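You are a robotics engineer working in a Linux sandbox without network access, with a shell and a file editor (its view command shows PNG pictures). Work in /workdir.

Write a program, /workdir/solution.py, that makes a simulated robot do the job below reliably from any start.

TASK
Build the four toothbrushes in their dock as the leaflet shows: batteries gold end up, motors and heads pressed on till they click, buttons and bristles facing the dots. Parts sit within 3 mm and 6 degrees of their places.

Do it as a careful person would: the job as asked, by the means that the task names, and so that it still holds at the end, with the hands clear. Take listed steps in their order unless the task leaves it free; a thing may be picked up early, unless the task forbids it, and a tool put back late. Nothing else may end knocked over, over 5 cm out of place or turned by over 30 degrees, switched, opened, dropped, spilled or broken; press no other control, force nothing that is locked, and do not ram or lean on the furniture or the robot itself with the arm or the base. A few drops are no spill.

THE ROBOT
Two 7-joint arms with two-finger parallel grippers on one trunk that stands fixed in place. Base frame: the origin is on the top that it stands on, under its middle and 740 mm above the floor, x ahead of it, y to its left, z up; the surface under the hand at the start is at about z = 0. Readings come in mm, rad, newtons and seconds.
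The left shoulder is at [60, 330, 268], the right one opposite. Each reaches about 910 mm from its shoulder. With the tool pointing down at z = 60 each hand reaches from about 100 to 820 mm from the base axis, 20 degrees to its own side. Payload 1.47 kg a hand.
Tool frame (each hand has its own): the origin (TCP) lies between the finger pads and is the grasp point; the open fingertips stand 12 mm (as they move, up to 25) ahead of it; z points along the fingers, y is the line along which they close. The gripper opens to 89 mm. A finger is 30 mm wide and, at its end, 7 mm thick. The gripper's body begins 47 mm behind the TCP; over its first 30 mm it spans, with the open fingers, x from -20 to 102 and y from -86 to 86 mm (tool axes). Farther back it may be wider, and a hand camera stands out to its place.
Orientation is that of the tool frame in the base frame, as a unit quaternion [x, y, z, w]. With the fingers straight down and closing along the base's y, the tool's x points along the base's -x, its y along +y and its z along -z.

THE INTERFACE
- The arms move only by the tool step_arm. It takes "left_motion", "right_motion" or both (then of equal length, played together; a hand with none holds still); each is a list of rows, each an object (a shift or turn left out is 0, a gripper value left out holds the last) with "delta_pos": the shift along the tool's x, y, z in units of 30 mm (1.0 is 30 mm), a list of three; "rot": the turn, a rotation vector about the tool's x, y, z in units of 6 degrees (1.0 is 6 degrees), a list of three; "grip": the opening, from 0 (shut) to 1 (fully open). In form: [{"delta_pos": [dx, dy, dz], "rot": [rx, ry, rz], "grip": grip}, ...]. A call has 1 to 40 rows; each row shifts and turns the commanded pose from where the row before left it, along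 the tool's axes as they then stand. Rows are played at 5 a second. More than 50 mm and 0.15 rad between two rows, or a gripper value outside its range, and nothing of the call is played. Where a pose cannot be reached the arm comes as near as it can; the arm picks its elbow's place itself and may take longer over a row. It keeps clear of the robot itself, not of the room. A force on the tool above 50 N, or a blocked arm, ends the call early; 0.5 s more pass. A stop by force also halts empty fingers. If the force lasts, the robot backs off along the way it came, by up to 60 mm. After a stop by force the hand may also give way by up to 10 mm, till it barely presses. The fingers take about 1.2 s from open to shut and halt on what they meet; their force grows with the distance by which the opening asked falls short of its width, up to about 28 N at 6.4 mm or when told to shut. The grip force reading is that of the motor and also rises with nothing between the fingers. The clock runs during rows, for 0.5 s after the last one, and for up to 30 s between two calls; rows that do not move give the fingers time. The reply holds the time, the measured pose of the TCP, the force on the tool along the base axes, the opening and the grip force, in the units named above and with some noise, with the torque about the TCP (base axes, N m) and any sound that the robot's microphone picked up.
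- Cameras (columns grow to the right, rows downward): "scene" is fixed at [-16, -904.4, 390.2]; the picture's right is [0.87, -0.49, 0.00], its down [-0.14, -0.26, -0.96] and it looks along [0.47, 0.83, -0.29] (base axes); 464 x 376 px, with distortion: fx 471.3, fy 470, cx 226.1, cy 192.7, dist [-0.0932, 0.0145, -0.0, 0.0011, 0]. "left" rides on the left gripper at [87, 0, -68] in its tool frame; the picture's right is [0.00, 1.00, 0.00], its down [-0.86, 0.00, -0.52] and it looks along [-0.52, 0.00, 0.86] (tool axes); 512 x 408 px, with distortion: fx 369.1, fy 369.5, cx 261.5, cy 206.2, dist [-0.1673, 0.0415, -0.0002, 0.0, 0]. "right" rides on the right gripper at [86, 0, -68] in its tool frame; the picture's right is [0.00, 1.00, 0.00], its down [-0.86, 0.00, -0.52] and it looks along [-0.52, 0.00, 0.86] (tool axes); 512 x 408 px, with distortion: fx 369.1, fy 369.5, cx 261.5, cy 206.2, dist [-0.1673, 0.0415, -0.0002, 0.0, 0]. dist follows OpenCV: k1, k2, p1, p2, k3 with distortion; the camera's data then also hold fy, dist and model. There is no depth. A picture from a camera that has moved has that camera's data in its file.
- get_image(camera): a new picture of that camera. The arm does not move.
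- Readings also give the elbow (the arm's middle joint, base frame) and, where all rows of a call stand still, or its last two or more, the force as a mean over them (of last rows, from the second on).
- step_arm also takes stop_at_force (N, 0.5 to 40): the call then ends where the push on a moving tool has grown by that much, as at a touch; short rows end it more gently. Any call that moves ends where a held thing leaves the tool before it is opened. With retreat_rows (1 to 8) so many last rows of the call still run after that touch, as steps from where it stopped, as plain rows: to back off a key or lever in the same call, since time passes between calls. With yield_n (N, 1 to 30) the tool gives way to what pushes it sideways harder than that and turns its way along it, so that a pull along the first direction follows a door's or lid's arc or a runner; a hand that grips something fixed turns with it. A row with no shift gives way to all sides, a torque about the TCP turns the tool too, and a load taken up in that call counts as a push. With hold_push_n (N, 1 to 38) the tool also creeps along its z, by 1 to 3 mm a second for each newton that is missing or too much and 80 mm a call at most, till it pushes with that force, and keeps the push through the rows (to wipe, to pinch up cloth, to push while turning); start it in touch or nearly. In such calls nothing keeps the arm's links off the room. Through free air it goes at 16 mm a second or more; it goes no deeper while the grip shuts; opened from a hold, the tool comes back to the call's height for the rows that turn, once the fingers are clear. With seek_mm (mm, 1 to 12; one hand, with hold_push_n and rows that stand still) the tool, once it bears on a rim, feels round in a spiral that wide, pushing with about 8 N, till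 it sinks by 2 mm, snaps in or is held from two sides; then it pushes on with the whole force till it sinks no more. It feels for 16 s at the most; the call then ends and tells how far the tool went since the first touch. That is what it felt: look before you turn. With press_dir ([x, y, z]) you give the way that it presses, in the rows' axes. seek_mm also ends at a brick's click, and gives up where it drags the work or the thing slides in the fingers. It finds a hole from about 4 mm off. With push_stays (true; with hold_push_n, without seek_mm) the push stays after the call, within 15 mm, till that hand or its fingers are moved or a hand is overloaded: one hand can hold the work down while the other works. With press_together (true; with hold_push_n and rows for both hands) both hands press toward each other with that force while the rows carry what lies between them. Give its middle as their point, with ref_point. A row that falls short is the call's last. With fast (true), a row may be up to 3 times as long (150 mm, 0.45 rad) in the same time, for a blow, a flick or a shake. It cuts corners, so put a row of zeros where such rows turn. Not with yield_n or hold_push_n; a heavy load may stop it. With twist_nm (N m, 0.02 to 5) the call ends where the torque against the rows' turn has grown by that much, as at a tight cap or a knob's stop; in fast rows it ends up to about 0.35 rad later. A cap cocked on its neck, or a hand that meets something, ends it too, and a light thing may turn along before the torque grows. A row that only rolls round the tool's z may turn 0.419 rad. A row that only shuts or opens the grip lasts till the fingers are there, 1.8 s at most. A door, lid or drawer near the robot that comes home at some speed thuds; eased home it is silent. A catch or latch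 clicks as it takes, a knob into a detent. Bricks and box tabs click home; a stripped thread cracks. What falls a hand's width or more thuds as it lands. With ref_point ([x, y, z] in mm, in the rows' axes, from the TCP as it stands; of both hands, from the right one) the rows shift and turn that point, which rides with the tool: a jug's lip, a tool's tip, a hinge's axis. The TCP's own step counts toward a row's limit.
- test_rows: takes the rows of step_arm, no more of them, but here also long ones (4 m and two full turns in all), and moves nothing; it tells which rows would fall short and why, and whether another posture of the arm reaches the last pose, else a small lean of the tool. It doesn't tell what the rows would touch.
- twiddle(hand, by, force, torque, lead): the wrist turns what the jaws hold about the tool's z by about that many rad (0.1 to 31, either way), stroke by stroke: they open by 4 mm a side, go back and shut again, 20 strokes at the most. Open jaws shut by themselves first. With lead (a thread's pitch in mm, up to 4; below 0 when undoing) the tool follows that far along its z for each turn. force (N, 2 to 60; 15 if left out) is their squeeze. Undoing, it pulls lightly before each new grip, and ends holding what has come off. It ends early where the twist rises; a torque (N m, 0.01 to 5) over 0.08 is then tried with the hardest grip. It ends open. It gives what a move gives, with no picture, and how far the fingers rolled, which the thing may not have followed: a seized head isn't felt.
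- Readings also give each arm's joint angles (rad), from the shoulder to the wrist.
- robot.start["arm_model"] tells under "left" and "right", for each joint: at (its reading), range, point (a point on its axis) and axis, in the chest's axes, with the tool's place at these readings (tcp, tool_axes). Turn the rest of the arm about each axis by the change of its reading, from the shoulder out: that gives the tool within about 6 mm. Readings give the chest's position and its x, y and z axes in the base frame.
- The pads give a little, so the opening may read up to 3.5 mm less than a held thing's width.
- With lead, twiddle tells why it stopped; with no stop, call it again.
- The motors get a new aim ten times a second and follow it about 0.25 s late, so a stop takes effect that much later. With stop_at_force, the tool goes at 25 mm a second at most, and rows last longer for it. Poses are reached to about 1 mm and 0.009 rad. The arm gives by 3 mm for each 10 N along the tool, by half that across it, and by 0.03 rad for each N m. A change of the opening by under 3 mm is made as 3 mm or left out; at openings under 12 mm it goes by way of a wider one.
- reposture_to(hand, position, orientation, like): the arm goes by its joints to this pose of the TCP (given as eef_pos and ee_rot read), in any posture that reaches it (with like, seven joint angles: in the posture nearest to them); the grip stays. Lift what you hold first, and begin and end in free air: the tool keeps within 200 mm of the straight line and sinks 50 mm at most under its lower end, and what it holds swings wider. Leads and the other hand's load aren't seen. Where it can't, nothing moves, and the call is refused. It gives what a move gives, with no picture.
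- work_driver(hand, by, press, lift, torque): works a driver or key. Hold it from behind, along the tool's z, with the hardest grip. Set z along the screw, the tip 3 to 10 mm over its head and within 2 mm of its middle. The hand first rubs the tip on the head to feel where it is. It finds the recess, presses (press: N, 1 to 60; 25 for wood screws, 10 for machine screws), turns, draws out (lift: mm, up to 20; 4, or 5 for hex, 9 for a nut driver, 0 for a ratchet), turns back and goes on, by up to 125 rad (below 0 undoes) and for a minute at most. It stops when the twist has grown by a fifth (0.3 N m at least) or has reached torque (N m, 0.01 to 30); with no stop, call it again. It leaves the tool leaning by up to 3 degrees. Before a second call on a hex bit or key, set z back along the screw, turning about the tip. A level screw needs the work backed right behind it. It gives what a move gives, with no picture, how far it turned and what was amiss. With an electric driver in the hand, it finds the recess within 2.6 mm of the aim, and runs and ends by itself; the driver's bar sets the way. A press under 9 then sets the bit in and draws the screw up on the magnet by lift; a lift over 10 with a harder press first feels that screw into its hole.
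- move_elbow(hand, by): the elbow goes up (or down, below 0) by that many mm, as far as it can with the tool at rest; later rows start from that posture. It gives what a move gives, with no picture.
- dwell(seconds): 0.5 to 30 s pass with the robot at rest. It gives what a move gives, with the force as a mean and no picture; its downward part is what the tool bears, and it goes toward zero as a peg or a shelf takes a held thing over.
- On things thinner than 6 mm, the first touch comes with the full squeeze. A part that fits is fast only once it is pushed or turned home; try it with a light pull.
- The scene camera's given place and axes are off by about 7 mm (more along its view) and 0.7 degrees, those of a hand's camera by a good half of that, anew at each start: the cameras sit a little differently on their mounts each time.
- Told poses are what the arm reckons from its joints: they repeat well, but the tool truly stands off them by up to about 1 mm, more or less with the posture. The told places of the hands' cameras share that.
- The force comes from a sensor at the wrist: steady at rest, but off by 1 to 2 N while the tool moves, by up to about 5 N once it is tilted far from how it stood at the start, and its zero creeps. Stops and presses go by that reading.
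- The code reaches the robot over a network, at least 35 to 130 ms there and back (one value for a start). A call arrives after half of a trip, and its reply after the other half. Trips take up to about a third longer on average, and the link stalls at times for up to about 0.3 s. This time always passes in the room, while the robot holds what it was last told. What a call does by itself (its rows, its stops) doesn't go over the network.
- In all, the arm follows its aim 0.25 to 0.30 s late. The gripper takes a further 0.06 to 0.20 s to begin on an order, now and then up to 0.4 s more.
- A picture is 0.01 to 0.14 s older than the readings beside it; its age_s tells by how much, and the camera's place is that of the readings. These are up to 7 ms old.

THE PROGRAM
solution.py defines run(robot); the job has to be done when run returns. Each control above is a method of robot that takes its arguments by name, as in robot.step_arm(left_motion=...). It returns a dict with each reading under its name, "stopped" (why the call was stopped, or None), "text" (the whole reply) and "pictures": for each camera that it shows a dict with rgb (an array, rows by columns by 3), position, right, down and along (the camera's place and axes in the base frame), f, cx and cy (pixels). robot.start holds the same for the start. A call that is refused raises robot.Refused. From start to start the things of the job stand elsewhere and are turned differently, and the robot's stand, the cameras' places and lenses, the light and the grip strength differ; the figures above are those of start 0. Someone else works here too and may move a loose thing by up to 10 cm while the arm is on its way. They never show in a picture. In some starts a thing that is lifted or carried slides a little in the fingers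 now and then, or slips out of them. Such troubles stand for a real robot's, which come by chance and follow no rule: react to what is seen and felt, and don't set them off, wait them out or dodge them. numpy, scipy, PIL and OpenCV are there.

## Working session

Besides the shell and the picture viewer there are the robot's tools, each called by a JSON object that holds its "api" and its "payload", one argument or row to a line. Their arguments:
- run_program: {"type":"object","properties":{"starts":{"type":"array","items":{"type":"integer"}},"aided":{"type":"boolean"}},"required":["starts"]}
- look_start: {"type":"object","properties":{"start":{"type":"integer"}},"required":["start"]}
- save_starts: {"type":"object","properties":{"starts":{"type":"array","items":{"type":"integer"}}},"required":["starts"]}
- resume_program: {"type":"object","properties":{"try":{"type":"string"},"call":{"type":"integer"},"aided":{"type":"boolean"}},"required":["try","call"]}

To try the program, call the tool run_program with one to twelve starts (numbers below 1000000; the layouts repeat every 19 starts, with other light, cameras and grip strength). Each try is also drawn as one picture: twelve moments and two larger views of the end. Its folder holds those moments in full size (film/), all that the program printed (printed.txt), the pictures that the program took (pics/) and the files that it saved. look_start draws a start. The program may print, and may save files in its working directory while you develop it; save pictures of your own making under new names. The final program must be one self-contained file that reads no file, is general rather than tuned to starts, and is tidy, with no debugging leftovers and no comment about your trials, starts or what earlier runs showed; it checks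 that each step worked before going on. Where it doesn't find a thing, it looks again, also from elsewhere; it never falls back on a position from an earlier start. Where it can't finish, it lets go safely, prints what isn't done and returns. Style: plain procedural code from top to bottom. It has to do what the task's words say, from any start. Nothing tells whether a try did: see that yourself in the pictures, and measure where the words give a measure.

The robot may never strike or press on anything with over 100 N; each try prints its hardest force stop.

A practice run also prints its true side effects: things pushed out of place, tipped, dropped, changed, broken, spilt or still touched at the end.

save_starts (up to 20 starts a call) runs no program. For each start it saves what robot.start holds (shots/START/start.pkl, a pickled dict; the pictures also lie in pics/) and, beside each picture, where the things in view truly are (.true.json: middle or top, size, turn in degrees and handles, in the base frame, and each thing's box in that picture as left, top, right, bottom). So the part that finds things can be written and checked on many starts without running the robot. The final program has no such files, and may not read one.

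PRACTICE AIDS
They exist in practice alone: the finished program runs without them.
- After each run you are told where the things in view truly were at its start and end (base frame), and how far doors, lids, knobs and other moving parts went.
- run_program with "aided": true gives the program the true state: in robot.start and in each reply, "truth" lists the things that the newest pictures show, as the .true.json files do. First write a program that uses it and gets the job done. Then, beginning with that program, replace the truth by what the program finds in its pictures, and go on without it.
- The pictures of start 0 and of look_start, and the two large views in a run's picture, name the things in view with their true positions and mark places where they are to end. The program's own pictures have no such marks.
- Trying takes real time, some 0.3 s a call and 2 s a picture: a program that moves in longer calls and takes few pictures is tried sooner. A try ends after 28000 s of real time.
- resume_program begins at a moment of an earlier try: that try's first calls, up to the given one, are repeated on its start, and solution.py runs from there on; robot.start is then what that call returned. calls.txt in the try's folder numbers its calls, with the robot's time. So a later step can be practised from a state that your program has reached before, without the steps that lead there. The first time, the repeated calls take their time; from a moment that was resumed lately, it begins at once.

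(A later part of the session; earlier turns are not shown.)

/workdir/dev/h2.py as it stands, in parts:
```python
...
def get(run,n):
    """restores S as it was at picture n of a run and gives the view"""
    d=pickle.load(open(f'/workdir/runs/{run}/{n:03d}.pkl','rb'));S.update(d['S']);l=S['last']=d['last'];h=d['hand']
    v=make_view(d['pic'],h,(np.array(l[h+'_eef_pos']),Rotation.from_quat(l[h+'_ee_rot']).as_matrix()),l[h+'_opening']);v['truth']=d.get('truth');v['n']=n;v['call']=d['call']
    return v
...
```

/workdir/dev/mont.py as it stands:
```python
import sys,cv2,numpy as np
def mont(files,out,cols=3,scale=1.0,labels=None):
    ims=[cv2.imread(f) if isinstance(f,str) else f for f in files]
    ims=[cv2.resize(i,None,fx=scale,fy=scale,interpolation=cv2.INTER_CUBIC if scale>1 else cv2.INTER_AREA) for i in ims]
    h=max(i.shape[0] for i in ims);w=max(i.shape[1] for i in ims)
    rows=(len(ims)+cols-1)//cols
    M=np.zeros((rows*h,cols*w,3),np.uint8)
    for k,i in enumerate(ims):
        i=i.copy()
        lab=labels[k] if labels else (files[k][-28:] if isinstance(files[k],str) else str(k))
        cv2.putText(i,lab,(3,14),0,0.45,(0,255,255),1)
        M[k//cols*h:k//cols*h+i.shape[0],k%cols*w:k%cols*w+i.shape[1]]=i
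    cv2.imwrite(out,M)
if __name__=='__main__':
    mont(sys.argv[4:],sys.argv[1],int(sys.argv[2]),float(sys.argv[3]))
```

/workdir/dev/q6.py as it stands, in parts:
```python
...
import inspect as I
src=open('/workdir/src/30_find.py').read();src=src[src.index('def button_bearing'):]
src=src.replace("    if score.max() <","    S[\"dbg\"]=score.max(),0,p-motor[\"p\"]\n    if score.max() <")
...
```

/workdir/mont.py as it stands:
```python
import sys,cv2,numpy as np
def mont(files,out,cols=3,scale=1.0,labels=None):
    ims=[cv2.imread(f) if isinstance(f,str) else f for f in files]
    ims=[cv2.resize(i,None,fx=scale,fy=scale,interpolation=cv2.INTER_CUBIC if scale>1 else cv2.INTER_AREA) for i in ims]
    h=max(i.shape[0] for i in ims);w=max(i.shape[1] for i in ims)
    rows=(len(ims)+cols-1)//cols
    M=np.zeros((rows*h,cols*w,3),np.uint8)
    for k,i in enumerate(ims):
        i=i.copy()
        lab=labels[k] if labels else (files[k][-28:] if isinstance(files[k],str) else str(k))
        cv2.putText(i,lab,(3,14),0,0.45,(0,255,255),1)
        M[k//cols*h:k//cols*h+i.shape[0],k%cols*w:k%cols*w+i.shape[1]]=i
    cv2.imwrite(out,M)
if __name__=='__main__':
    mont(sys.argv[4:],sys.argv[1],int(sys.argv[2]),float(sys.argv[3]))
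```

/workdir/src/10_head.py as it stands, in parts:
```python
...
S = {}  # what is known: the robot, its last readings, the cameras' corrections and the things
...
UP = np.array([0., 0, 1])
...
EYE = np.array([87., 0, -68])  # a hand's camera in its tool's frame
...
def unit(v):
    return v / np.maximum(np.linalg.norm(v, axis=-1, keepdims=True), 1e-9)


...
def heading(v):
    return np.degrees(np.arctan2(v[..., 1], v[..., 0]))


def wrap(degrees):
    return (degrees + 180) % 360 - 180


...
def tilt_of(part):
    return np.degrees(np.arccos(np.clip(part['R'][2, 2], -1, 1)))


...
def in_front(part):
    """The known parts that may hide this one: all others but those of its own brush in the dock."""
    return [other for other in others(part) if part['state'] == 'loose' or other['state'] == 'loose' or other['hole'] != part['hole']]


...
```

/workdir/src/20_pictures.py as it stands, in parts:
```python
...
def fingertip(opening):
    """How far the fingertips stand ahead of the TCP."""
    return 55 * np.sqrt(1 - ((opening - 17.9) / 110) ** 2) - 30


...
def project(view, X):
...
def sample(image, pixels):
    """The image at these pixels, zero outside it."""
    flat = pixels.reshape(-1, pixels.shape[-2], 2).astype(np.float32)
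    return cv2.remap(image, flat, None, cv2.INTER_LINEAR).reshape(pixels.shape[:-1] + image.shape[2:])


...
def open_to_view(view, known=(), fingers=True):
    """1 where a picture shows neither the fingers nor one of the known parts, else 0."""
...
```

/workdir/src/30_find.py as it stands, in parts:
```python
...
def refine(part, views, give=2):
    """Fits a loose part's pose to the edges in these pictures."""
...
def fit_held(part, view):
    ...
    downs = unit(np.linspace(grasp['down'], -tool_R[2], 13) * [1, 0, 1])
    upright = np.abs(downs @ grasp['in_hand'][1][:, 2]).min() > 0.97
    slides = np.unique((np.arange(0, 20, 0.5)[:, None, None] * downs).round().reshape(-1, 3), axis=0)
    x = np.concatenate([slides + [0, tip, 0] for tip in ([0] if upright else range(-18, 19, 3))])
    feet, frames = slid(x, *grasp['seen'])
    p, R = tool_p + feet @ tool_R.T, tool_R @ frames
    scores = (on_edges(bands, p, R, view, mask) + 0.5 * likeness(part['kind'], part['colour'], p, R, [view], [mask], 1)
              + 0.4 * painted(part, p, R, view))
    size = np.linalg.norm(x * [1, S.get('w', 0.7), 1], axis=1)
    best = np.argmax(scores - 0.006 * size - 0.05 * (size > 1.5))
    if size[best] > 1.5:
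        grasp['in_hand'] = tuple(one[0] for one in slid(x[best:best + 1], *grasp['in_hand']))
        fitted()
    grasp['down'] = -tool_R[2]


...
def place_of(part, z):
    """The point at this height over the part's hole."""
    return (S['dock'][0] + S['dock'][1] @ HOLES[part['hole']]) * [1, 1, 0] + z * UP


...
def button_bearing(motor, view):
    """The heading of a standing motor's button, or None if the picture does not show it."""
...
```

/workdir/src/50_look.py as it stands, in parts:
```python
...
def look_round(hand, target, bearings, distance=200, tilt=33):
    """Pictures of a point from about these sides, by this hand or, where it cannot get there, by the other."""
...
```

```bash
cd /workdir; cat src/70_steps.py src/90_run.py; cat dev/trace.py; cat dev/build.sh
```

```text
# ---------------------------------------------------------------- handling the parts

def close_on(hand, width):
    """Shuts the fingers and tells whether they hold something that wide."""
    call('step_arm', **{hand + '_motion': [{'grip': 0}]})
    return -3.5 < opening_of(hand) - width < 2.5


def let_go(part, state):
    """Opens the fingers a little, notes where the part is left, and lifts the hand clear of it."""
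    (p, R), (foot, turned) = pose(part['hand']), part['grasp']['in_hand']
    part.update(p=p + R @ foot, R=R @ turned, state=state)
    S['held'] = None
    set_opening(part['hand'], part['grasp']['width'] + 10)
    move(part['hand'], p + 45 * UP, mm=10)


def pick(part, aims=(True, False)):
    """Takes a loose part, and tells whether the grip is fit for putting it in its place."""
    for hand, grasp, direct in ways_to_take(part, aims):
        set_opening(hand, grasp['opening'])
        if reach(hand, grasp['p'], grasp['R'], HOVER):
            break
    else:
        part['hemmed_in'] = True
        raise Trouble(f'there is no way to grip the {name(part)}')

    views = [picture(hand)]
    before = dict(part)
    refine(part, views, 1)
    if shows(part, views) < min(FAINT, 0.5 * part['score']):
        raise Trouble(f'the {name(part)} is not where it was')
    axis = 2 if abs(part['R'][2, 2]) < 0.9 else 0
    swivel = about_z(wrap(heading(part['R'][:, axis]) - heading(before['R'][:, axis])) * (axis == 2 or part['kind'] == 'head'))
    p, R = middle(part) + swivel @ (grasp['p'] - middle(before)), swivel @ grasp['R']
    p[2] = grasp['p'][2]

    settle(hand, p + 25 * UP, R)
    move(hand, p, R, 3, stop_at_force=5)
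    if pose(hand)[0][2] > p[2] + 2.5 or not close_on(hand, grasp['width']):
        set_opening(hand, grasp['opening'])
        lift(hand, HOVER)
        raise Trouble(f'the fingers missed the {name(part)}')

    foot, turned = grasp['in_hand']
    if part['kind'] == 'head':
        front = turned[:, 0] @ np.array([[0, 1, 0], np.cross([0, 1, 0], turned[:, 2])]).T
        turned = turned @ about_z(np.round(heading(front) / 90) * 90 - heading(front)).T
    grasp.update(p=p, R=R, in_hand=(foot + (p - pose(hand)[0])[2] * R[2], turned))
    part.update(state='held', grasp=grasp, hand=hand)
    S['held'] = part
    move(hand, p + HOVER * UP, mm=12)
    check_hold()
    return direct


def set_down(part):
    """Sets the held part down in the open, from where it can be taken with a better grip, or else where it was."""
    hand, grasp = part['hand'], part['grasp']
    view = picture(hand)
    check_hold()
    fit_held(part, view)
    poses = itertools.islice(rest_poses(hand, part, grasp, obstacles(hand)), 16)
    for p, R in itertools.chain((rest for rest in poses if suits_next_grip(part, *rest)), [(grasp['p'], grasp['R'])]):
        if reach(hand, p, R, HOVER):
            break
    else:
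        p, R = pose(hand)[0] * [1, 1, 0], pose(hand)[1]
    move(hand, p - UP, R, 3, stop_at_force=4)
    check_hold()
    let_go(part, 'loose')


def make_room(part):
    """Takes the nearest loose neighbour of a part elsewhere."""
    near = [other for other in others(part) if other['state'] == 'loose' and not other.get('moved_aside')]
    other = min(near, key=lambda other: np.linalg.norm(middle(other) - middle(part)), default=None)
    if other and np.linalg.norm(middle(other) - middle(part)) < 100:
        other['moved_aside'] = True
        inspect(other)
        pick(other, (False,))
        set_down(other)


def carry_to_place(part):
    """Brings the held part over its place, and gives a picture from there."""
    hand, place, grasp = part['hand'], PLACES[part['kind']], part['grasp']
    poses = itertools.islice(dock_poses(hand, part, grasp, obstacles(hand, place_of(part, place.rim))), 6)
    if not any(reach(hand, p, R, place.top + 36 - lowest_height(part, grasp)) for p, R in poses):
        raise Trouble(f'the {name(part)} cannot be brought to its place')
    return look_at_held(part)


def look_at_held(part):
    view = picture(part['hand'])
    check_hold()
    fit_held(part, view)
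    return view


def line_up(part, view, height):
    """Brings the held part's lower end upright to this height over its target, and gives that target."""
    target, _ = fit_target(part, view)
    foot, turned = part['grasp']['seen']
    R = Rotation.align_vectors([UP], [part['R'][:, 2]])[0].as_matrix() @ view['tool'][1]
    if part['kind'] == 'head':
        R = about_z(heading(-S['dock'][1][:, 0]) - heading(R @ turned[:, 0])) @ R
    settle(part['hand'], target + height * UP - R @ foot, R)
    return target


def insert(part):
    """Carries the held part to its place and lowers it in, feeling round for the opening if it meets the rim."""
    hand, place, grasp = part['hand'], PLACES[part['kind']], part['grasp']
    view = carry_to_place(part)
    if not fit_dock([view]) and not fit_target(part, view)[1]:
        check_dock(OTHER[hand])
        view = carry_to_place(part)
    line_up(part, view, place.top + 12)
    target = line_up(part, look_at_held(part), place.rim + 3)

    # The camera tells least about the direction in which it looks, so the opening is sought mostly along that.
    R = pose(hand)[1]
    spots = grid(np.arange(-5, 5.1, 0.25), np.arange(-3, 3.1, 0.25), [0]).reshape(-1, 3)
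    chance = (1 + ((spots / [1.8, 1, 1]) ** 2).sum(1)) ** -2.5
    spots = spots @ about_z(heading(R[:, 0])).T + target - R @ grasp['seen'][0] * [1, 1, 0]
    near = np.exp(-(cdist(spots, spots) / 0.7) ** 4)

    def depth():
        return place.rim - (pose(hand)[0] + R @ grasp['in_hand'][0])[2]

    for attempt in range(28):
        move(hand, pose(hand)[0] - (place.rim - depth() - lowest_height(part, grasp) + 0.5) * UP, mm=1.5, stop_at_force=4)
        check_hold()
        if depth() < 4.5 and (attempt % 5 == 0 or depth() < -2):
            look_at_held(part)
        if depth() >= 4.5:
            return
        p = pose(hand)[0] * [1, 1, 0]
        chance *= 1 - 0.85 * near[np.linalg.norm(spots - p, axis=1).argmin()]
        lift(hand, max(depth(), 0) + 2.5)
        move(hand, pose(hand)[0] + spots[(near @ chance).argmax()] - p, stop_at_force=4)
    lift(hand, place.top + 25 - place.rim)
    raise Trouble(f'the {name(part)} would not go in')


def press_home(part):
    """Presses the gripped part down, harder each time, till it clicks."""
    for force in (18, 24, 30):
        if not part['clicked']:
            call('step_arm', **{part['hand'] + '_motion': [{'delta_pos': [0, 0, 0]}] * 6}, hold_push_n=force)


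def is_seated(part):
    """Looks whether a part sits in its place, from a second side if the first leaves a doubt."""
    spot = place_of(part, PLACES[part['kind']].top)
    for bearing in (180, 0):
        for view in look_round(part['hand'], spot, (bearing,), 200, 45 if bearing else 25):
            fit_dock([view])
            if fit_seated(part, view):
                return True
    return False


def bring(part):
    """Brings a part from wherever it lies into its place."""
    if part.pop('hemmed_in', False) and part['setbacks'] > 1:
        make_room(part)
    for _ in range(4):
        inspect(part)
        if pick(part):
            break
        set_down(part)
    else:
        raise Trouble(f'the {name(part)} could not be set down for a better grip')
    insert(part)
    if part['kind'] == 'head':
        press_home(part)
    let_go(part, 'docked')
    if not is_seated(part):
        part['state'] = 'lost'
        raise Trouble(f'the {name(part)} does not sit in its place')


# ---------------------------------------------------------------- turning and pressing in the dock

def reach_round(part, height):
    """Lowers the open fingers to this height on a part in the dock, with the camera before it; gives the tool's pose."""
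    p, R = part['p'] + (height + fingertip(GRIPS[part['kind']].width)) * UP, S['dock'][1] @ DOWN
    for hand in (part['hand'], OTHER[part['hand']]):
        set_opening(hand, GRIPS[part['kind']].width + 10)
        if reach(hand, p, R, HOVER):
            part['hand'] = hand
            settle(hand, p + 20 * UP, R)
            settle(hand, p, R)
            return p, R
    raise Trouble(f'the {name(part)} cannot be reached in the dock')


def turn_hand(hand, degrees):
    """Turns the upright tool on the spot."""
    rows = int(abs(degrees) / 15) + 1
    call('step_arm', **{hand + '_motion': [{'rot': [0, 0, float(-degrees / rows / 6)]}] * rows})


def off_the_dot(bearing):
    return wrap(heading(-S['dock'][1][:, 0]) - bearing)


def click_motor(motor):
    """Turns the motor on its handle till the button faces the dot, and presses it home."""
    p, R = reach_round(motor, 30)
    hand = motor['hand']
    for attempt in range(12):
        bearing = button_bearing(motor, picture(hand))
        error = 100 * SIDE[hand] if bearing is None else off_the_dot(bearing)
        motor['done'] = motor['clicked'] and abs(error) < 2 + attempt / 6
        if motor['done']:
            break
        if error * SIDE[hand] < -15:
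            turn_hand(hand, -error)
        if not close_on(hand, 25):
            break
        turn_hand(hand, error)
        if abs(error) < 15:
            press_home(motor)
        set_opening(hand, 35)
        settle(hand, p, R)
    set_opening(hand, 35)
    lift(hand, HOVER)


def click_head(head, degrees=0):
    """Grips a head on its motor, presses it home and turns it, with the whole brush, by so much."""
    reach_round(head, 48)
    hand = head['hand']
    turn_hand(hand, -degrees)
    if close_on(hand, GRIPS['head'].width):
        press_home(head)
        turn_hand(hand, degrees)
    set_opening(hand, GRIPS['head'].width + 10)
    lift(hand, HOVER)


def face_the_dot(head):
    """Checks that a brush's bristles and button face the dot, turns it if they don't, and tells whether they do."""
    motor = part_below(part_below(head))
    for _ in range(3):
        spot = place_of(head, 180)
        above, before = (look_round(head['hand'], spot, (180,), *stand) for stand in ((170, 15), (150, 65)))
        refine(head, above + before)
        bearings = [heading(head['R'][:, 0])] + [button_bearing(motor, view) for view in before]
        errors = np.array([off_the_dot(bearing) for bearing in bearings if bearing is not None])
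        S['note']('facing', name(head), errors)
        if np.abs(errors).max() < 4.5 or abs(errors.mean()) < 2:
            break
        click_head(head, errors.mean())
    return np.abs(errors).max() < 6


def install(part):
    """Does what is left to do for one part."""
    S['at_work'] = part
    if part['state'] != 'docked':
        bring(part)
    if part['kind'] == 'motor':
        click_motor(part)
    elif part['kind'] == 'head':
        if not part['clicked']:
            click_head(part)
        part['done'] = part['clicked'] and face_the_dot(part)
    else:
        part['done'] = True
    if not part['done']:
        if not is_seated(part):
            part['state'] = 'lost'
        raise Trouble(f'the {name(part)} is not yet clicked on facing its dot')


def recover(part):
    """After a setback: empties the hand, and finds out where a part that was lost has gone."""
    if S['held']:
        set_down(S['held'])
    if part['state'] == 'lost' and 'hand' in part and is_seated(part):
        part['state'] = 'docked'
    if any(other['state'] == 'lost' for other in S['parts']):
        survey()


# ---------------------------------------------------------------- the job

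def attempt(step, *arguments):
    """Runs a step; if it fails, prints why. Tells whether it worked."""
    try:
        step(*arguments)
        return True
    except (Trouble, S['robot'].Refused) as trouble:
        print(f'Setback: {trouble}')
        return False


def run(robot):
    S.update(robot=robot, last=robot.start, model=robot.start['arm_model'], chest=np.array(robot.start['chest position']),
             mount={hand: np.zeros(6) for hand in SIDE}, white={}, parts=[], cloths=[], decoys=[], held=None, at_work={})
    # Till they are found, the hands keep clear of these as if they stood in the middle of the work space.
    S.update(dock=(np.array([310., 0, DOCK_TOP]), np.eye(3)), board=(np.array([340., 0, BOARD_TOP]), np.eye(3)),
             leaflet=(np.array([490., 0, 0]), np.eye(3)))
    if not any(attempt(get_bearings) for _ in range(3)):
        print('Not done: none of the toothbrushes is built.')
        return

    for kind in SHAPES:
        waiting = [part for part in S['parts'] if part['kind'] == kind
                   and (kind == 'handle' or part_below(part)['state'] == 'docked')]
        while waiting:
            part = waiting.pop(0)
            if not attempt(install, part):
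                part['setbacks'] += 1
                any(attempt(recover, part) for _ in range(3))
                if part['setbacks'] < 7:
                    waiting.append(part)

    for hand in SIDE:
        attempt(park, hand)
    left = [f"{name(part)} of brush {part['hole'] + 1}" for part in S['parts'] if not part['done']]
    print('Not done: ' + ', '.join(left) if left else 'All four toothbrushes are built.')


# ---- development tracing
import sys,pickle,time,traceback
_print=print
np.set_printoptions(precision=1,suppress=True,linewidth=200)
_LOG=open('log.txt','w');_N={'call':0,'pic':0,'depth':0}
def note(*a):
    print(f"[{_N['call']}|{_N['pic']}] "+' '*_N['depth']+' '.join(str(x) for x in a),file=_LOG,flush=True)
S['note']=note
def _short(x):
    if isinstance(x,dict):return name(x) if 'kind' in x else 'view' if 'lab' in x else ('score %.2f'%x['score']+(' p%s tilt %.0f'%(x['p'],tilt_of(x)) if 'p' in x else '')) if 'score' in x else 'dict'
    if isinstance(x,(list,tuple)):return '('+','.join(_short(y) for y in x[:4])+')'
    if isinstance(x,np.ndarray):return 'R(yaw %.1f pitch %.1f)'%(wrap(heading(x[:,1])-90),np.degrees(np.arcsin(np.clip(x[2,0],-1,1)))) if x.shape==(3,3) else str(x) if x.size<8 else 'arr'
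    if isinstance(x,float):return '%.2f'%x
    return str(x)
def _wrap(n,before=False,extra=None):
    f=globals()[n]
    def g(*a,**k):
        if before:note('>',n,*map(_short,a))
        _N['depth']+=1
        try:r=f(*a,**k)
        except Trouble as t:
            note('TROUBLE',n,t);raise
        finally:_N['depth']-=1
        if not before:note(n,*map(_short,a),'->',_short(r),extra(*a) if extra else '')
        return r
    globals()[n]=g
class _Robot:
    def __init__(s,r):s.r=r;s.start=r.start;s.Refused=r.Refused
    def __getattr__(s,n):
        def g(**k):
            _N['call']+=1
            try:r=getattr(s.r,n)(**k)
            except s.Refused as e:_N['call']-=1;note('REFUSED',n,str(e)[:100],*([np.round(x,2).tolist() for x in(joint_angles(k['hand']),k['like'],pose(k['hand'])[0],k['position'])] if n=='reposture_to' else []));raise
            if n=='get_image':
                _N['pic']+=1;h=k['camera'];_N['truth']=r.get('truth')
                keepS={a:b for a,b in S.items() if a not in('robot','last','note')}
                pickle.dump({'pic':r['pictures'][h],'truth':r.get('truth'),'last':{a:b for a,b in S['last'].items() if a not in('pictures','truth','arm_model')},'hand':h,'S':keepS,'call':_N['call']},open(f"{_N['pic']:03d}.pkl",'wb'))
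            elif n=='test_rows':
                if 'every row' not in r['text']:note('TEST',r['text'][:250])
            elif r['stopped'] or 'heard' in r['text']:
                h=k.get('hand') or ('left' if 'left_motion' in k else 'right')
                note('  stop' if r['stopped'] else '  sound',r[h+'_eef_pos'],r[h+'_force'],'' if 'as was asked' in str(r['stopped']) else r['stopped'],[l for l in r['text'].split('\n') if 'heard' in l])
            if n not in('test_rows','get_image') and S.get('held'):
                h=S['held']['hand'];o=r[h+'_opening']
                if abs(o-_N.get('op',o))>0.4 and _N.get('who') is S['held']['grasp']:note('  OPENING',_N['op'],'->',o,r[h+'_grip_force'])
                _N['op'],_N['who']=o,S['held']['grasp']
            return r
        return g
_HALF={'handle':39,'battery':25,'motor':37,'ring':4.5,'head':38}
def _true(q,p=None,R=None):
    p,R=(q['p'],q['R']) if p is None else (p,R)
    c=p+R@[2*(q['kind']=='head'),0,_HALF[q['kind']]]
    T=[t for t in _N.get('truth') or [] if 'centre' in t and q['kind'] in t['name'] and (q['kind']=='battery' or q['colour'] in t['name'])]
    if not T:return ' T?'
    t=min(T,key=lambda t:np.linalg.norm(t['centre']-c));e=t['centre']-c
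    if q['kind']=='battery' and np.linalg.norm(e)>35:return ' T?'
    return ' T%s tilt %s yaw %s'%(e,t['tilt'],t['yaw'])+(' OFF' if np.linalg.norm(e)>3 else '')
def _held(q,v):
    f,t=q['grasp']['in_hand'];tp,tR=v['tool']
    return 'd %s'%(q['grasp']['seen'][0]-f)+' foot %s'%f+_true(q,tp+tR@f,tR@t)+' vs %.0f'%tilt_of({'R':tR@t})
def _inh(p,*a):
    f,t=p['grasp']['in_hand'];return 'in_hand %s axis %s'%(f,np.round(t[:,2]*57.3,1))
for _n in('install','survey','inspect','insert','set_down','click_motor','get_bearings','check_dock','recover','make_room','click_head'):_wrap(_n,True)
_wrap('button_bearing',extra=lambda q,v:_true(q))
for _n in('fit_target','fit_dock','shows','bore_shows'):_wrap(_n)
_wrap('press_home',extra=lambda q:'%s %s %s'%(q['clicked'],pose(q['hand'])[0],S['last'][q['hand']+'_force']))
_wrap('calibrate',extra=lambda h,v:'%s %s %.1f'%(S['mount'][h],S['dock'][0],heading(S['dock'][1][:,0])))
_wrap('fit_held',extra=_held)
_wrap('is_seated',extra=lambda q:_true(q))
_wrap('refine',extra=lambda p,*a:'score %.2f mid %s tilt %.0f head %.0f'%(p['score'],middle(p),tilt_of(p),heading(p['R'][:,2 if tilt_of(p)%180>1 else 0]))+_true(p))
_wrap('pick',extra=lambda p,*a:p['hand']+' '+_inh(p)+' cost %.1f %s op %.1f'%(p['grasp']['cost'],_short(p['grasp']['R']),opening_of(p['hand'])))
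_wrap('find_parts',extra=lambda v,P:' '.join('%s:%s'%(q['kind'][:2],'--' if q['state']=='lost' else '%d'%(100*q['score'])) for q in P))
_wrap('let_go',extra=lambda p,s:'%s tilt %.1f'%(p['p'],tilt_of(p)))
_run=run
def run(robot):
    t0=time.time();c0=time.process_time()
    try:_run(_Robot(robot))
    except Exception:
        note('CRASH',traceback.format_exc());print('CRASH',traceback.format_exc()[-300:])
    note('END real %.0f cpu %.0f sim %.0f'%(time.time()-t0,time.process_time()-c0,S['last']['t']))
cd /workdir; cat src/*.py dev/trace.py > solution.py; python3 -m py_compile solution.py && echo built
```

```bash
cd /workdir; cat dev/s6.py dev/h2.py dev/h1.py; export OMP_NUM_THREADS=1 OPENBLAS_NUM_THREADS=1; time python3 dev/s6.py 0.7 2>&1 | head -80
```

```text
exec(open('/workdir/dev/h2.py').read())
import re,collections
S['w']=float(sys.argv[1]);t0=time.time()
rows=[r for r in pickle.load(open('v/slide.pkl','rb')) if abs(r['g0']@r['g1'])<0.95]+[dict(run='020_start65',n=int(re.match(r'\[\d+\|(\d+)',l)[1]),k='') for l in open('runs/020_start65/log.txt') if 'fit_held' in l]
for r in rows:
    v=get(r['run'],r['n']);q=S['held'];g=q['grasp'];g['down']=-g['R'][2]
    if 'g0' not in r and r['n'] in(131,132):g['in_hand']=keep
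    f0,t=keep=g['in_hand']
    fit_held(q,v);d=g['in_hand'][0]-f0
    if d.any():
        T=[x for x in v['truth'] if 'centre' in x and q['kind'] in x['name'] and q['colour'] in x['name']]
        print(r['run'][-2:],r['n'],q['kind'],d[::2].round(1),'tilt',round(tilt_of(q)),*([T[0]['tilt'],(T[0]['centre']-q['p']-q['R'][:,2]*{'motor':37,'handle':39,'ring':4.5}[q['kind']]).round(1)] if T else []))
print(len(rows),time.time()-t0)
for n in(204,206,215,217):
    v=get('020_start65',n);h=[q for q in S['parts'] if q['kind']=='head' and q['state']=='docked' and q['colour']==('pink' if n<210 else 'orange')][0];refine(h,[v]);print(n,heading(h['R'][:,0]))
v=get('020_start65',205);print([button_bearing(q,v) for q in S['parts'] if q['kind']=='motor'])
exec(open('/workdir/dev/h1.py').read())
def get(run,n):
    """restores S as it was at picture n of a run and gives the view"""
    d=pickle.load(open(f'/workdir/runs/{run}/{n:03d}.pkl','rb'));S.update(d['S']);l=S['last']=d['last'];h=d['hand']
    v=make_view(d['pic'],h,(np.array(l[h+'_eef_pos']),Rotation.from_quat(l[h+'_ee_rot']).as_matrix()),l[h+'_opening']);v['truth']=d.get('truth');v['n']=n;v['call']=d['call']
    return v
def heldpose(v):
    q=S['held'];f,t=q['grasp']['in_hand'];return {**q,'p':v['tool'][0]+v['tool'][1]@f,'R':v['tool'][1]@t}
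def gam(im,g=0.7):return (255*(im/255.)**g).astype(np.uint8)
import glob,sys,pickle,time
for f in sorted(glob.glob('/workdir/src/[1-8]*.py')):exec(compile(open(f).read(),f,'exec'))
np.set_printoptions(precision=2,suppress=True,linewidth=170)
sys.path.insert(0,'/workdir/dev')
from mont import mont
TR=pickle.load(open('/workdir/dev/truth.pkl','rb'))
def dockof(s):
    hd=[t for t in TR[s%19] if t['name']=='pink brush head'][0]['centre'];return np.array([hd[0]-30,hd[1]+190,48.])
def load(f):
    d=pickle.load(open(f,'rb'));l=d['last'];h=d['hand']
    v=make_view(d['pic'],h,(np.array(l[h+'_eef_pos']),Rotation.from_quat(l[h+'_ee_rot']).as_matrix()),l[h+'_opening']);v['f']=f;v['truth']=d.get('truth')
    return v
def bgr(v): return (v['rgb'][:,:,::-1]*255).astype(np.uint8).copy()
def draw(im,v,part,col=(0,255,0),k=1):
    for b in SHAPES[part['kind']]:
        pts=outline(b,part['p'][None],part['R'][None],v['p'],12)[0][0]
        for u in project(v,pts):cv2.circle(im,(int((u[0]+.5)*k),int((u[1]+.5)*k)),0 if k==1 else 1,col,-1)
def setup(s):
    FIX=pickle.load(open('/workdir/dev/fix.pkl','rb'))
    S.update(mount=FIX[s],white={},dock=(dockof(s),np.eye(3)),board=(dockof(s)+[32,0,-36],np.eye(3)),cloths=[],decoys=[],held=None,parts=[])
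    V=[load(f) for f in sorted(glob.glob(f'/workdir/runs/00[78]_start{s}/*_[ds]*.pkl'))]
    for h in('left','right'):balance(h,[v for v in V if v['hand']==h])
    return V
40 129 motor [-1.4  1.6] tilt 3
42 72 handle [-0.8  4. ] tilt 3 1 [-0.  -1.6  0.7]
42 73 handle [0. 4.] tilt 0 1 [-1.7 -1.1  0.9]
42 124 motor [1.5 1.6] tilt 137
49 107 motor [-1.5  4. ] tilt 6 4 [-0.9 -0.5  0.3]
49 108 motor [-1.5  4. ] tilt 6 5 [-1.3 -0.8  0. ]
49 133 motor [1.3 9.8] tilt 9
49 134 motor [0.5 8. ] tilt 6
49 148 motor [-1.5  2.6] tilt 3 2 [-2.2  0.2  0.2]
49 149 motor [-1.5  2.6] tilt 3 2 [-2.3 -0.4 -0.3]
49 159 ring [-5.8  5.2] tilt 98 99 [-0.6 -8.4  1.8]
50 105 motor [ 0.3 -0.7] tilt 3 0 [-1.9 -0.5  1.2]
50 117 motor [-2.7 -2.4] tilt 6
50 118 motor [-17.  10.] tilt 0
65 42 handle [0. 2.] tilt 0 2 [-2.   0.5  0.8]
65 68 battery [-8.3  5. ] tilt 82
65 130 motor [-6.3 10.8] tilt 12 11 [-1.8  0.   0.4]
65 131 motor [-6.3 10.8] tilt 12 10 [-1.5  0.5  0.4]
65 132 motor [-6.3 10.8] tilt 12 11 [-1.8  0.2 -0. ]
65 148 motor [-2.   4.1] tilt 6
65 168 ring [-5.6  5.5] tilt 6 2 [-6.2  0.3  5.3]
65 223 head [0. 2.] tilt 0
93 12.1602201461792
204 -178.47374012675505
206 -176.12985756224413
215 179.18142222143135
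217 -176.3108030684013
[None, np.float64(-187.82480893348216), np.float64(180.79992965420118), None]
real	0m12.690s
user	0m11.834s
sys	0m1.098s
```

```bash
cd /workdir; export OMP_NUM_THREADS=1 OPENBLAS_NUM_THREADS=1; cat dev/q11.py; ls runs | tail -30; python3 dev/q11.py 3 020_start65:168 020_start65:68 $(ls runs | grep start49 | tail -1):159 $(ls runs | grep start49| tail -1):133 $(ls runs | grep start50| tail -1):117 $(ls runs | grep start50| tail -1):118
```

```text
exec(open('/workdir/dev/h2.py').read())
ims=[];L=[]
for a in sys.argv[2:]:
    r,n=a.split(':');r=glob.glob(f'/workdir/runs/*{r}')[-1].split('/')[-1]
    v=get(r,int(n));im=cv2.resize(gam(bgr(v),0.75),None,fx=2,fy=2,interpolation=cv2.INTER_CUBIC)
    q=heldpose(v);draw(im,v,q,(0,255,0),2)
    u=(2*project(v,q['p']+q['R'][:,2]*BODY[q['kind']]*0.6)).astype(int)
    im=cv2.copyMakeBorder(im,300,300,300,300,0)[u[1]+300-260:u[1]+300+260,u[0]+300-130:u[0]+300+130]
    ims.append(im);L.append(a[-6:])
c=int(sys.argv[1]);mont(ims,'v/a.png',c,1,L)
008_start32
008_start33
008_start34
008_start35
008_start36
008_start37
009_start0
010_start0
011_start0
012_start0
013_start0
014_start38
014_start40
014_start41
014_start42
014_start45
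014_start49
014_start50
014_start51
015_start38
016_start40
016_start41
016_start42
016_start45
016_start49
016_start50
017_start41
018_start41
019_start41
020_start65
```

View /workdir/v/a.png

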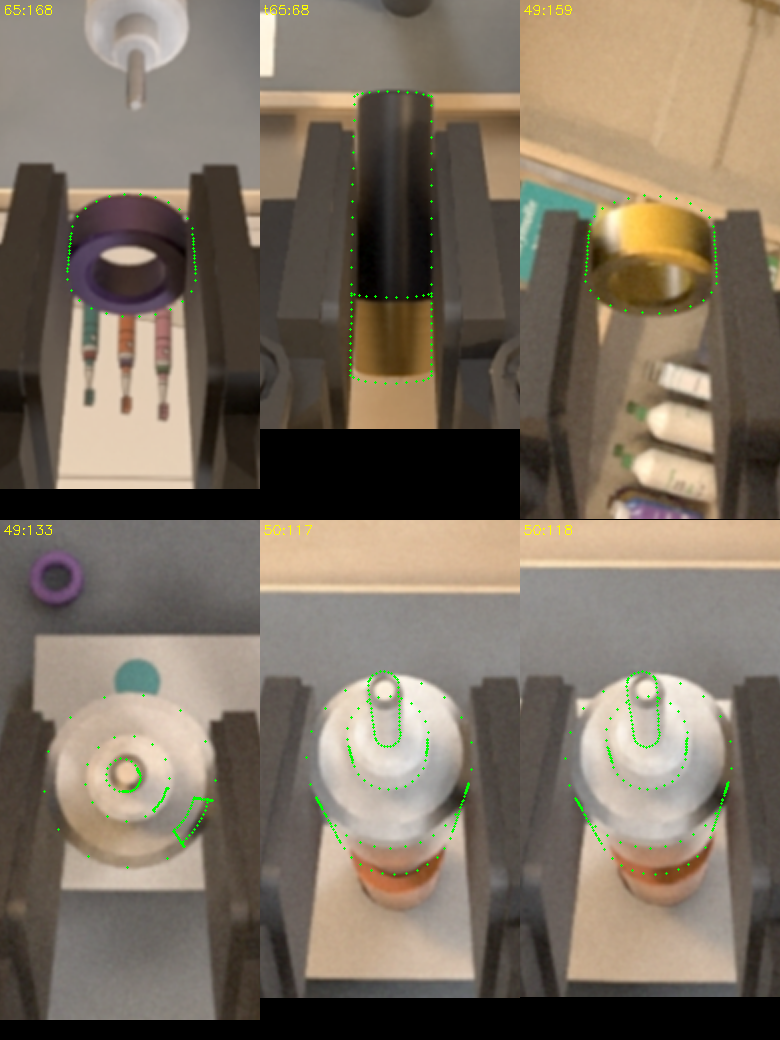

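```bash
cd /workdir; export OMP_NUM_THREADS=1 OPENBLAS_NUM_THREADS=1; python3 - <<'E'
import re
s=open('src/30_find.py').read()
s=s.replace("""    if size[best] > 1.5:
        grasp['in_hand']""","""    S['dbg'] = (x[best], scores[best] - scores[size.argmin()], size[best], downs[[0, -1]][:, ::2])
    if size[best] > 1.5:
        grasp['in_hand']""")
open('src/30_find.py','w').write(s)
s=open('dev/s6.py').read()
s=s.replace("'tilt',round(tilt_of(q)),","S['dbg'][0],round(S['dbg'][1],2),S['dbg'][3].ravel(),'tilt',round(tilt_of(q)),")
s=s[:s.index('for n in(204')]
open('dev/s6.py','w').write(s)
E
python3 dev/s6.py 0.7
```

```text
40 129 motor [-1.4  1.6] [ 0. -3.  0.] 0.07 [-0.5   0.87  0.86  0.51] tilt 3
42 72 handle [-0.8  4. ] [ 2. -3.  2.] 0.59 [-0.71  0.71  0.71  0.71] tilt 3 1 [-0.  -1.6  0.7]
42 73 handle [0. 4.] [0. 0. 4.] 0.45 [-0.71  0.71  0.71  0.7 ] tilt 0 1 [-1.7 -1.1  0.9]
42 124 motor [1.5 1.6] [0. 3. 0.] 0.19 [0.5  0.87 0.98 0.18] tilt 137
49 107 motor [-1.5  4. ] [ 2. -6.  2.] 0.38 [-0.71  0.71  0.71  0.7 ] tilt 6 4 [-0.9 -0.5  0.3]
49 108 motor [-1.5  4. ] [ 2. -6.  2.] 0.43 [-0.71  0.71  0.72  0.7 ] tilt 6 5 [-1.3 -0.8  0. ]
49 133 motor [1.3 9.8] [-4.  9.  7.] 0.44 [ 0.71  0.71 -0.7   0.71] tilt 9
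49 134 motor [0.5 8. ] [-3.  6.  6.] 0.25 [ 0.71  0.71 -0.7   0.71] tilt 6
49 148 motor [-1.5  2.6] [ 0. -3.  1.] 0.28 [-0.5   0.87  0.86  0.52] tilt 3 2 [-2.2  0.2  0.2]
49 149 motor [-1.5  2.6] [ 0. -3.  1.] 0.27 [-0.5   0.87  0.86  0.52] tilt 3 2 [-2.3 -0.4 -0.3]
49 159 ring [-5.8  5.2] [-5. -3.  5.] 0.22 [ 0.26  0.97 -0.98 -0.19] tilt 98 99 [-0.6 -8.4  1.8]
50 105 motor [ 0.3 -0.7] [-1.  3.  1.] 0.08 [-0.5   0.87  0.87  0.5 ] tilt 3 0 [-1.9 -0.5  1.2]
50 117 motor [-2.7 -2.4] [ 0. -6.  1.] 0.18 [ 0.5   0.87 -0.85  0.52] tilt 6
50 118 motor [-17.  10.] [-17.   0.  10.] 0.29 [ 0.5   0.87 -0.85  0.52] tilt 0
65 42 handle [0. 2.] [0. 0. 2.] 0.47 [-0.    1.   -0.01  1.  ] tilt 0 2 [-2.   0.5  0.8]
65 68 battery [-8.3  5. ] [-4. -9.  4.] 0.12 [-0.71  0.71 -0.71  0.71] tilt 82
65 130 motor [-6.3 10.8] [  0. -12.   5.] 0.61 [-0.5   0.87  0.86  0.52] tilt 12 11 [-1.8  0.   0.4]
65 131 motor [-6.3 10.8] [  0. -12.   5.] 0.65 [-0.5   0.87  0.85  0.53] tilt 12 10 [-1.5  0.5  0.4]
65 132 motor [-6.3 10.8] [  0. -12.   5.] 0.64 [-0.5   0.87  0.85  0.52] tilt 12 11 [-1.8  0.2 -0. ]
65 148 motor [-2.   4.1] [ 1. -6.  1.] 0.45 [-0.5   0.87  0.85  0.52] tilt 6
65 168 ring [-5.6  5.5] [-4. -6.  6.] 0.14 [-0.71  0.71  0.09  1.  ] tilt 6 2 [-6.2  0.3  5.3]
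65 223 head [0. 2.] [0. 0. 2.] 0.22 [ 0.  1. -0.  1.] tilt 0
93 12.39610242843628
```

```bash
cd /workdir; export OMP_NUM_THREADS=1 OPENBLAS_NUM_THREADS=1; python3 - <<'E'
s=open('src/30_find.py').read()
s=s.replace("""    size = np.linalg.norm(x * [1, S.get('w', 0.7), 1], axis=1)
    best = np.argmax(scores - 0.006 * size - 0.05 * (size > 1.5))
""","""    size = np.linalg.norm(x * [1, 0.7, 1], axis=1)
    along_sight = (unit(x * [1, 0, 1]) @ unit(EYE - pads)) ** 8
    best = np.argmax(scores - 0.006 * size - (0.08 + 0.3 * along_sight) * (size > 1.5))
""")
open('src/30_find.py','w').write(s)
E
python3 dev/s6.py 0.7; sed -i "/S\['dbg'\]/d" src/30_find.py
```

```text
42 72 handle [-0.8  4. ] [ 2. -3.  2.] 0.59 [-0.71  0.71  0.71  0.71] tilt 3 1 [-0.  -1.6  0.7]
42 73 handle [-0.8  4. ] [ 2. -3.  2.] 0.45 [-0.71  0.71  0.71  0.7 ] tilt 3 1 [-0.1 -1.2  0.5]
42 124 motor [1.5 1.6] [0. 3. 0.] 0.19 [0.5  0.87 0.98 0.18] tilt 137
49 107 motor [-1.5  4. ] [ 2. -6.  2.] 0.38 [-0.71  0.71  0.71  0.7 ] tilt 6 4 [-0.9 -0.5  0.3]
49 108 motor [-1.5  4. ] [ 2. -6.  2.] 0.43 [-0.71  0.71  0.72  0.7 ] tilt 6 5 [-1.3 -0.8  0. ]
49 133 motor [3.5 4. ] [0. 6. 2.] 0.34 [ 0.71  0.71 -0.7   0.71] tilt 6
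49 134 motor [4.5 3. ] [1. 6. 1.] 0.18 [ 0.71  0.71 -0.7   0.71] tilt 6
50 117 motor [-2.7 -2.4] [ 0. -6.  1.] 0.18 [ 0.5   0.87 -0.85  0.52] tilt 6
50 118 motor [-1.7 -2.4] [ 1. -6.  1.] 0.18 [ 0.5   0.87 -0.85  0.52] tilt 6
65 42 handle [0. 2.] [0. 0. 2.] 0.47 [-0.    1.   -0.01  1.  ] tilt 0 2 [-2.   0.5  0.8]
65 130 motor [-6.3 10.8] [  0. -12.   5.] 0.61 [-0.5   0.87  0.86  0.52] tilt 12 11 [-1.8  0.   0.4]
65 131 motor [-5.3  9.8] [  1. -12.   4.] 0.65 [-0.5   0.87  0.85  0.53] tilt 12 10 [-0.1  0.5  0.6]
65 132 motor [-5.3  9.8] [  1. -12.   4.] 0.63 [-0.5   0.87  0.85  0.52] tilt 12 11 [-0.4  0.1  0.3]
65 148 motor [-2.   4.1] [ 1. -6.  1.] 0.45 [-0.5   0.87  0.85  0.52] tilt 6
93 12.027140855789185
```

```bash
cd /workdir; export OMP_NUM_THREADS=1 OPENBLAS_NUM_THREADS=1; cat > dev/s7.py <<'E'
exec(open('/workdir/dev/h2.py').read())
for n in range(110,232):
    try:v=get('020_start65',n)
    except Exception:break
    for q in S['parts']:
        if q['kind']=='motor' and q['state']=='docked' and q['clicked']:
            X=q['p']+24*UP;u=project(v,X);d=v['p']-X
            if not(20<u[0]<490 and 20<u[1]<390) or abs(wrap(heading(d)-180))>30 or np.linalg.norm(d)>300:continue
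            T=[t for t in v['truth'] if t['name'].startswith(q['colour']) and 'motor' in t['name']]
            if not T or sample(open_to_view(v,in_front(q)),u[None,None])<1:continue
            b=button_bearing(q,v)
            print(n,q['colour'][:2],u.astype(int),int(np.linalg.norm(d)),int(np.degrees(np.arccos(unit(d)[2]))),int(wrap(heading(d)-180)),None if b is None else round(wrap(b-T[0]['yaw']+90),1))
E
python3 dev/s7.py | awk '{printf "%s | ", $0} NR%3==0{print ""}'
```

```text
112 bl [440  99] 135 74 26 0.6 | 113 bl [439 173] 129 85 26 -2.3 | 114 bl [376 149] 196 48 23 -2.6 | 
120 pi [266 294] 119 44 0 0.1 | 130 pi [441  98] 135 74 26 -0.5 | 131 pi [429 169] 138 84 24 -0.5 | 
132 pi [431 207] 138 90 25 -0.8 | 133 pi [377 150] 196 48 23 -0.1 | 136 or [266 295] 119 44 0 0.1 | 
146 or [441  99] 134 74 26 -2.2 | 147 pi [312 198] 209 34 14 1.1 | 147 or [205 198] 209 34 -14 -1.9 | 
150 or [377 150] 196 49 23 -0.9 | 161 pi [263 210] 206 17 0 None | 162 pi [259 224] 184 19 -1 None | 
163 bl [358  78] 240 37 23 -1.5 | 163 pi [261  76] 233 35 0 0.2 | 163 or [163  76] 241 38 -24 -0.6 | 
168 or [259 156] 194 28 -1 None | 169 or [258 181] 174 32 -1 -0.8 | 170 pi [358  77] 240 37 23 3.4 | 
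170 or [260  76] 233 35 0 -0.5 | 185 bl [259 165] 193 25 -1 None | 186 bl [259 190] 172 28 -1 0.3 | 
187 bl [260  77] 233 35 0 0.2 | 187 pi [163  79] 240 38 -24 -2.4 | 192 bl [259 143] 224 21 -1 None | 
193 bl [259 157] 201 24 -1 None | 194 bl [260  77] 233 35 0 0.1 | 194 pi [164  77] 241 38 -24 -2.4 | 
195 bl [260 107] 221 10 -2 None | 201 pi [262 141] 224 21 0 None | 202 pi [259 158] 203 24 -1 None | 
203 bl [358  79] 241 37 23 -0.9 | 203 pi [262  77] 233 35 0 0.1 | 204 pi [260 106] 221 10 -1 None | 
205 pi [209  27] 177 47 0 -7.8 | 206 pi [260 108] 221 10 -1 None | 207 pi [209  27] 177 46 0 -1.7 | 
214 pi [360  78] 240 38 23 3.2 | 
```

```bash
cd /workdir; export OMP_NUM_THREADS=1 OPENBLAS_NUM_THREADS=1; python3 - <<'E'
s=open('src/70_steps.py').read()
s=s.replace("""        spot = place_of(head, 180)
        above, before = (look_round(head['hand'], spot, (180,), *stand) for stand in ((170, 15), (150, 65)))
        refine(head, above + before)
        bearings = [heading(head['R'][:, 0])] + [button_bearing(motor, view) for view in before]
""","""        front = look_round(head['hand'], place_of(head, 165), (180,), 200, 45)
        refine(head, look_round(head['hand'], place_of(head, 180), (180,), 170, 15))
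        bearings = [heading(head['R'][:, 0])] + [button_bearing(motor, view) for view in front]
""")
open('src/70_steps.py','w').write(s)
E
grep -E "seated " runs/020_start65/log.txt | cut -c1-110 | head -50; grep -n -B12 -A8 "fingers missed" runs/020_start65/log.txt | cut -c1-200 | head -50
```

```text
[151|30]   seated blue handle [-0.  -0.5 -1.1] 0.94 [1.]
[151|30]  is_seated blue handle -> True  T[-1.5  1.   0. ] tilt 0 yaw -6.0
[201|37]   seated pink handle [-0.1 -0.2 -1.1] 0.75 [1.]
[201|37]  is_seated pink handle -> True  T[0.  0.1 0. ] tilt 0 yaw 138.0
[254|44]   seated orange handle [-0.1 -0.3 -1. ] 0.88 [1.]
[254|44]  is_seated orange handle -> True  T[-0.5  1.   0. ] tilt 0 yaw 144.0
[358|56]   seated teal handle [-0.1 -0.1 -1.1] 0.82 [1.]
[358|56]  is_seated teal handle -> True  T[-0.2  0.8  0. ] tilt 0 yaw -124.0
[404|63]   seated gold battery [-0.1 -0.7 -1.5] 0.74 [0.9]
[404|63]  is_seated gold battery -> True  T[-1.4  0.3  0. ] tilt 0 yaw -98.0
[511|75]   seated gold battery [ 0.  -0.3 -0.4] 0.99 [0.2]
[511|75]  is_seated gold battery -> True  T[-0.4  0.6  0. ] tilt 0 yaw 125.0
[557|82]   seated gold battery [-0.  -0.6 -1.3] 0.8 [0.4]
[557|82]  is_seated gold battery -> True  T[-1.2  0.9  0. ] tilt 0 yaw -146.0
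[603|89]   seated gold battery [-0.  -0.7 -0.7] 0.76 [0.9]
[603|89]  is_seated gold battery -> True  T[-0.4  0.   0. ] tilt 0 yaw -98.0
[658|96]   seated blue motor [-0.  -0.7 -0.2] 0.69 [0.9]
[658|96]  is_seated blue motor -> True  T[-0.8  0.8  1. ] tilt 0 yaw -169.0
[785|114]   seated pink motor [-0.1 -0.   0.1] 0.75 [0.8]
[785|114]  is_seated pink motor -> True  T[-0.8  0.3  1. ] tilt 0 yaw -169.0
[932|133]   seated orange motor [-0.  -0.2  0.6] 0.72 [0.9]
[932|133]  is_seated orange motor -> True  T[-0.3  0.4  1. ] tilt 0 yaw -55.0
[1066|150]   seated teal motor [-0.   0.4 -0.3] 0.71 [0.8]
[1066|150]  is_seated teal motor -> True  T?
[1177|163]   seated green ring [ 0.   0.2 -0.5] 0.96 [1.]
[1177|163]  is_seated green ring -> True  T[-0.4 -0.   0.5] tilt 0 yaw -26.0
[1235|170]   seated purple ring [ 0.1  0.1 -0.3] 0.95 [0.7]
[1235|170]  is_seated purple ring -> True  T[-0.7  0.1  0.5] tilt 0 yaw 91.0
[1281|177]   seated red ring [-0.  -0.1 -1.3] 0.95 [1.]
[1281|177]  is_seated red ring -> True  T[-0.5  0.5  0.5] tilt 0 yaw 173.0
[1348|187]   seated yellow ring [ 0.   0.2 -0.1] 0.98 [0.7]
[1348|187]  is_seated yellow ring -> True  T[0.8 0.9 0.5] tilt 0 yaw 152.0
[1392|194]   seated blue head [0.1 0.3 0.5] 0.57 [0.5]
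[1392|194]  is_seated blue head -> True  T[-0.3  1.   0. ] tilt 0 yaw -91.0
[1449|203]   seated pink head [0.  0.1 1.1] 0.55 [0.7]
[1449|203]  is_seated pink head -> True  T[-0.1 -0.1  0. ] tilt 0 yaw -90.0
[1530|214]   seated orange head [0.  0.3 0.5] 0.6 [0.8]
[1530|214]  is_seated orange head -> True  T?
[1609|225]   seated teal head [0.1 0.4 0.5] 0.65 [0.8]
[1609|225]  is_seated teal head -> True  T?
284-[1066|150]   seated teal motor [-0.   0.4 -0.3] 0.71 [0.8]
285-[1066|150]  is_seated teal motor -> True  T?
286-[1066|150]  > click_motor teal motor
287-[1081|151]   button_bearing teal motor view -> 177.27  T?
288-[1084|151]      sound [332.4, -117.8, 151.3] [-1.0, -2.6, 18.4] None ['heard: snap']
289-[1084|151]   press_home teal motor -> None True [ 332.4 -117.8  151.3] [-1.0, -2.6, 18.4]
290-[1088|152]   button_bearing teal motor view -> -179.94  T?
291-[1089|152] > install yellow ring
292-[1089|152]  > inspect yellow ring
293-[1108|155]   refine yellow ring (view,view,view) -> None score 0.48 mid [ 224.9 -362.6   16.5] tilt 0 head 0 T[-0.9  0.6  0.5] tilt 0 yaw -142.0
294-[1115|156]   refine yellow ring (view) 1 -> None score 0.48 mid [ 224.7 -362.5   16.4] tilt 0 head 0 T[-0.7  0.5  0.6] tilt 0 yaw -142.0
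295-[1115|156]   shows yellow ring (view) -> 0.55 
296:[1121|156]   TROUBLE pick the fingers missed the yellow ring
297:[1121|156]  TROUBLE install the fingers missed the yellow ring
298-[1121|156] > recover yellow ring
299-[1121|156] > install green ring
300-[1121|156]  > inspect green ring
301-[1136|159]   refine green ring (view,view,view) -> None score 0.49 mid [ 266.8 -320.6   16.4] tilt 0 head 0 T[-0.8  0.6  0.6] tilt 0 yaw -100.0
302-[1150|160]   refine green ring (view) 1 -> None score 0.49 mid [ 266.8 -320.3   16.4] tilt 0 head 0 T[-0.8  0.3  0.6] tilt 0 yaw -100.0
303-[1150|160]   shows green ring (view) -> 0.56 
304-[1157|160]  pick green ring -> True right in_hand [-5.2 -0.  28.4] axis [ 14.8   0.  -55.3] cost 1.9 R(yaw -75.0 pitch 15.0) op 20.6
305-[1157|160]  > insert green ring
```

```bash
cd /workdir; sed -n 1112,1124p runs/020_start65/calls.txt | cut -c1-260; sed -n 1148,1158p runs/020_start65/calls.txt | cut -c1-260; grep -n "pick yellow" runs/020_start65/log.txt
```

```text
1112 1677.6 s step_arm
1113 1677.6 s test_rows
1114 1678.7 s dwell
1115 1678.8 s get_image
1116 1680.4 s step_arm
1117 1681.2 s step_arm
1118 1683.6 s step_arm
1119 1684.9 s step_arm
1120 1686.3 s step_arm
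1121 1687.3 s step_arm
1122 1688.7 s step_arm
1123 1690.0 s reposture_to
1124 1692.4 s step_arm
1148 1744.5 s test_rows
1149 1745.6 s dwell
1150 1745.7 s get_image
1151 1747.3 s step_arm
1152 1748.1 s step_arm
1153 1748.8 s step_arm
1154 1749.6 s step_arm
1155 1752.0 s step_arm
1156 1753.4 s step_arm
1157 1755.0 s step_arm
1158 1756.2 s step_arm
353:[1327|184]  pick yellow ring -> True right in_hand [ 0.   0.  25.7] axis [  0.    0.  -57.3] cost 0.7 R(yaw 60.0 pitch 0.0) op 20.6
```

```bash
cd /workdir; export OMP_NUM_THREADS=1 OPENBLAS_NUM_THREADS=1; cat > /tmp/a.py <<'E'
exec(open('/workdir/dev/h2.py').read())
v=get('020_start65',156);print(v['tool'],v['opening'],fingertip(v['opening']),fingertip(20.6))
q=[q for q in S['parts'] if q['colour']=='yellow'][0];print(q['p'],q['R'])
v=get('020_start65',184);print(v['tool'],v['opening'])
q=[q for q in S['parts'] if q['colour']=='yellow'][0];print(q['p'],q['R'])
E
python3 /tmp/a.py; python3 dev/q7.py 2 020_start65:156 020_start65:184
```

```text
(array([ 226.9, -362.8,   90.5]), array([[-0.96,  0.  , -0.26],
       [ 0.  ,  1.  ,  0.  ],
       [ 0.26,  0.  , -0.96]])) 36.8 24.1820772949875 24.983429321932988
[ 224.9  -362.63   11.95] [[1. 0. 0.]
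 [0. 1. 0.]
 [0. 0. 1.]]
(array([ 280.6, -388.3,   87.8]), array([[-0.5 , -0.87, -0.  ],
       [-0.87,  0.5 ,  0.  ],
       [ 0.  ,  0.  , -1.  ]])) 36.0
[ 280.27 -388.88   11.93] [[1. 0. 0.]
 [0. 1. 0.]
 [0. 0. 1.]]
```

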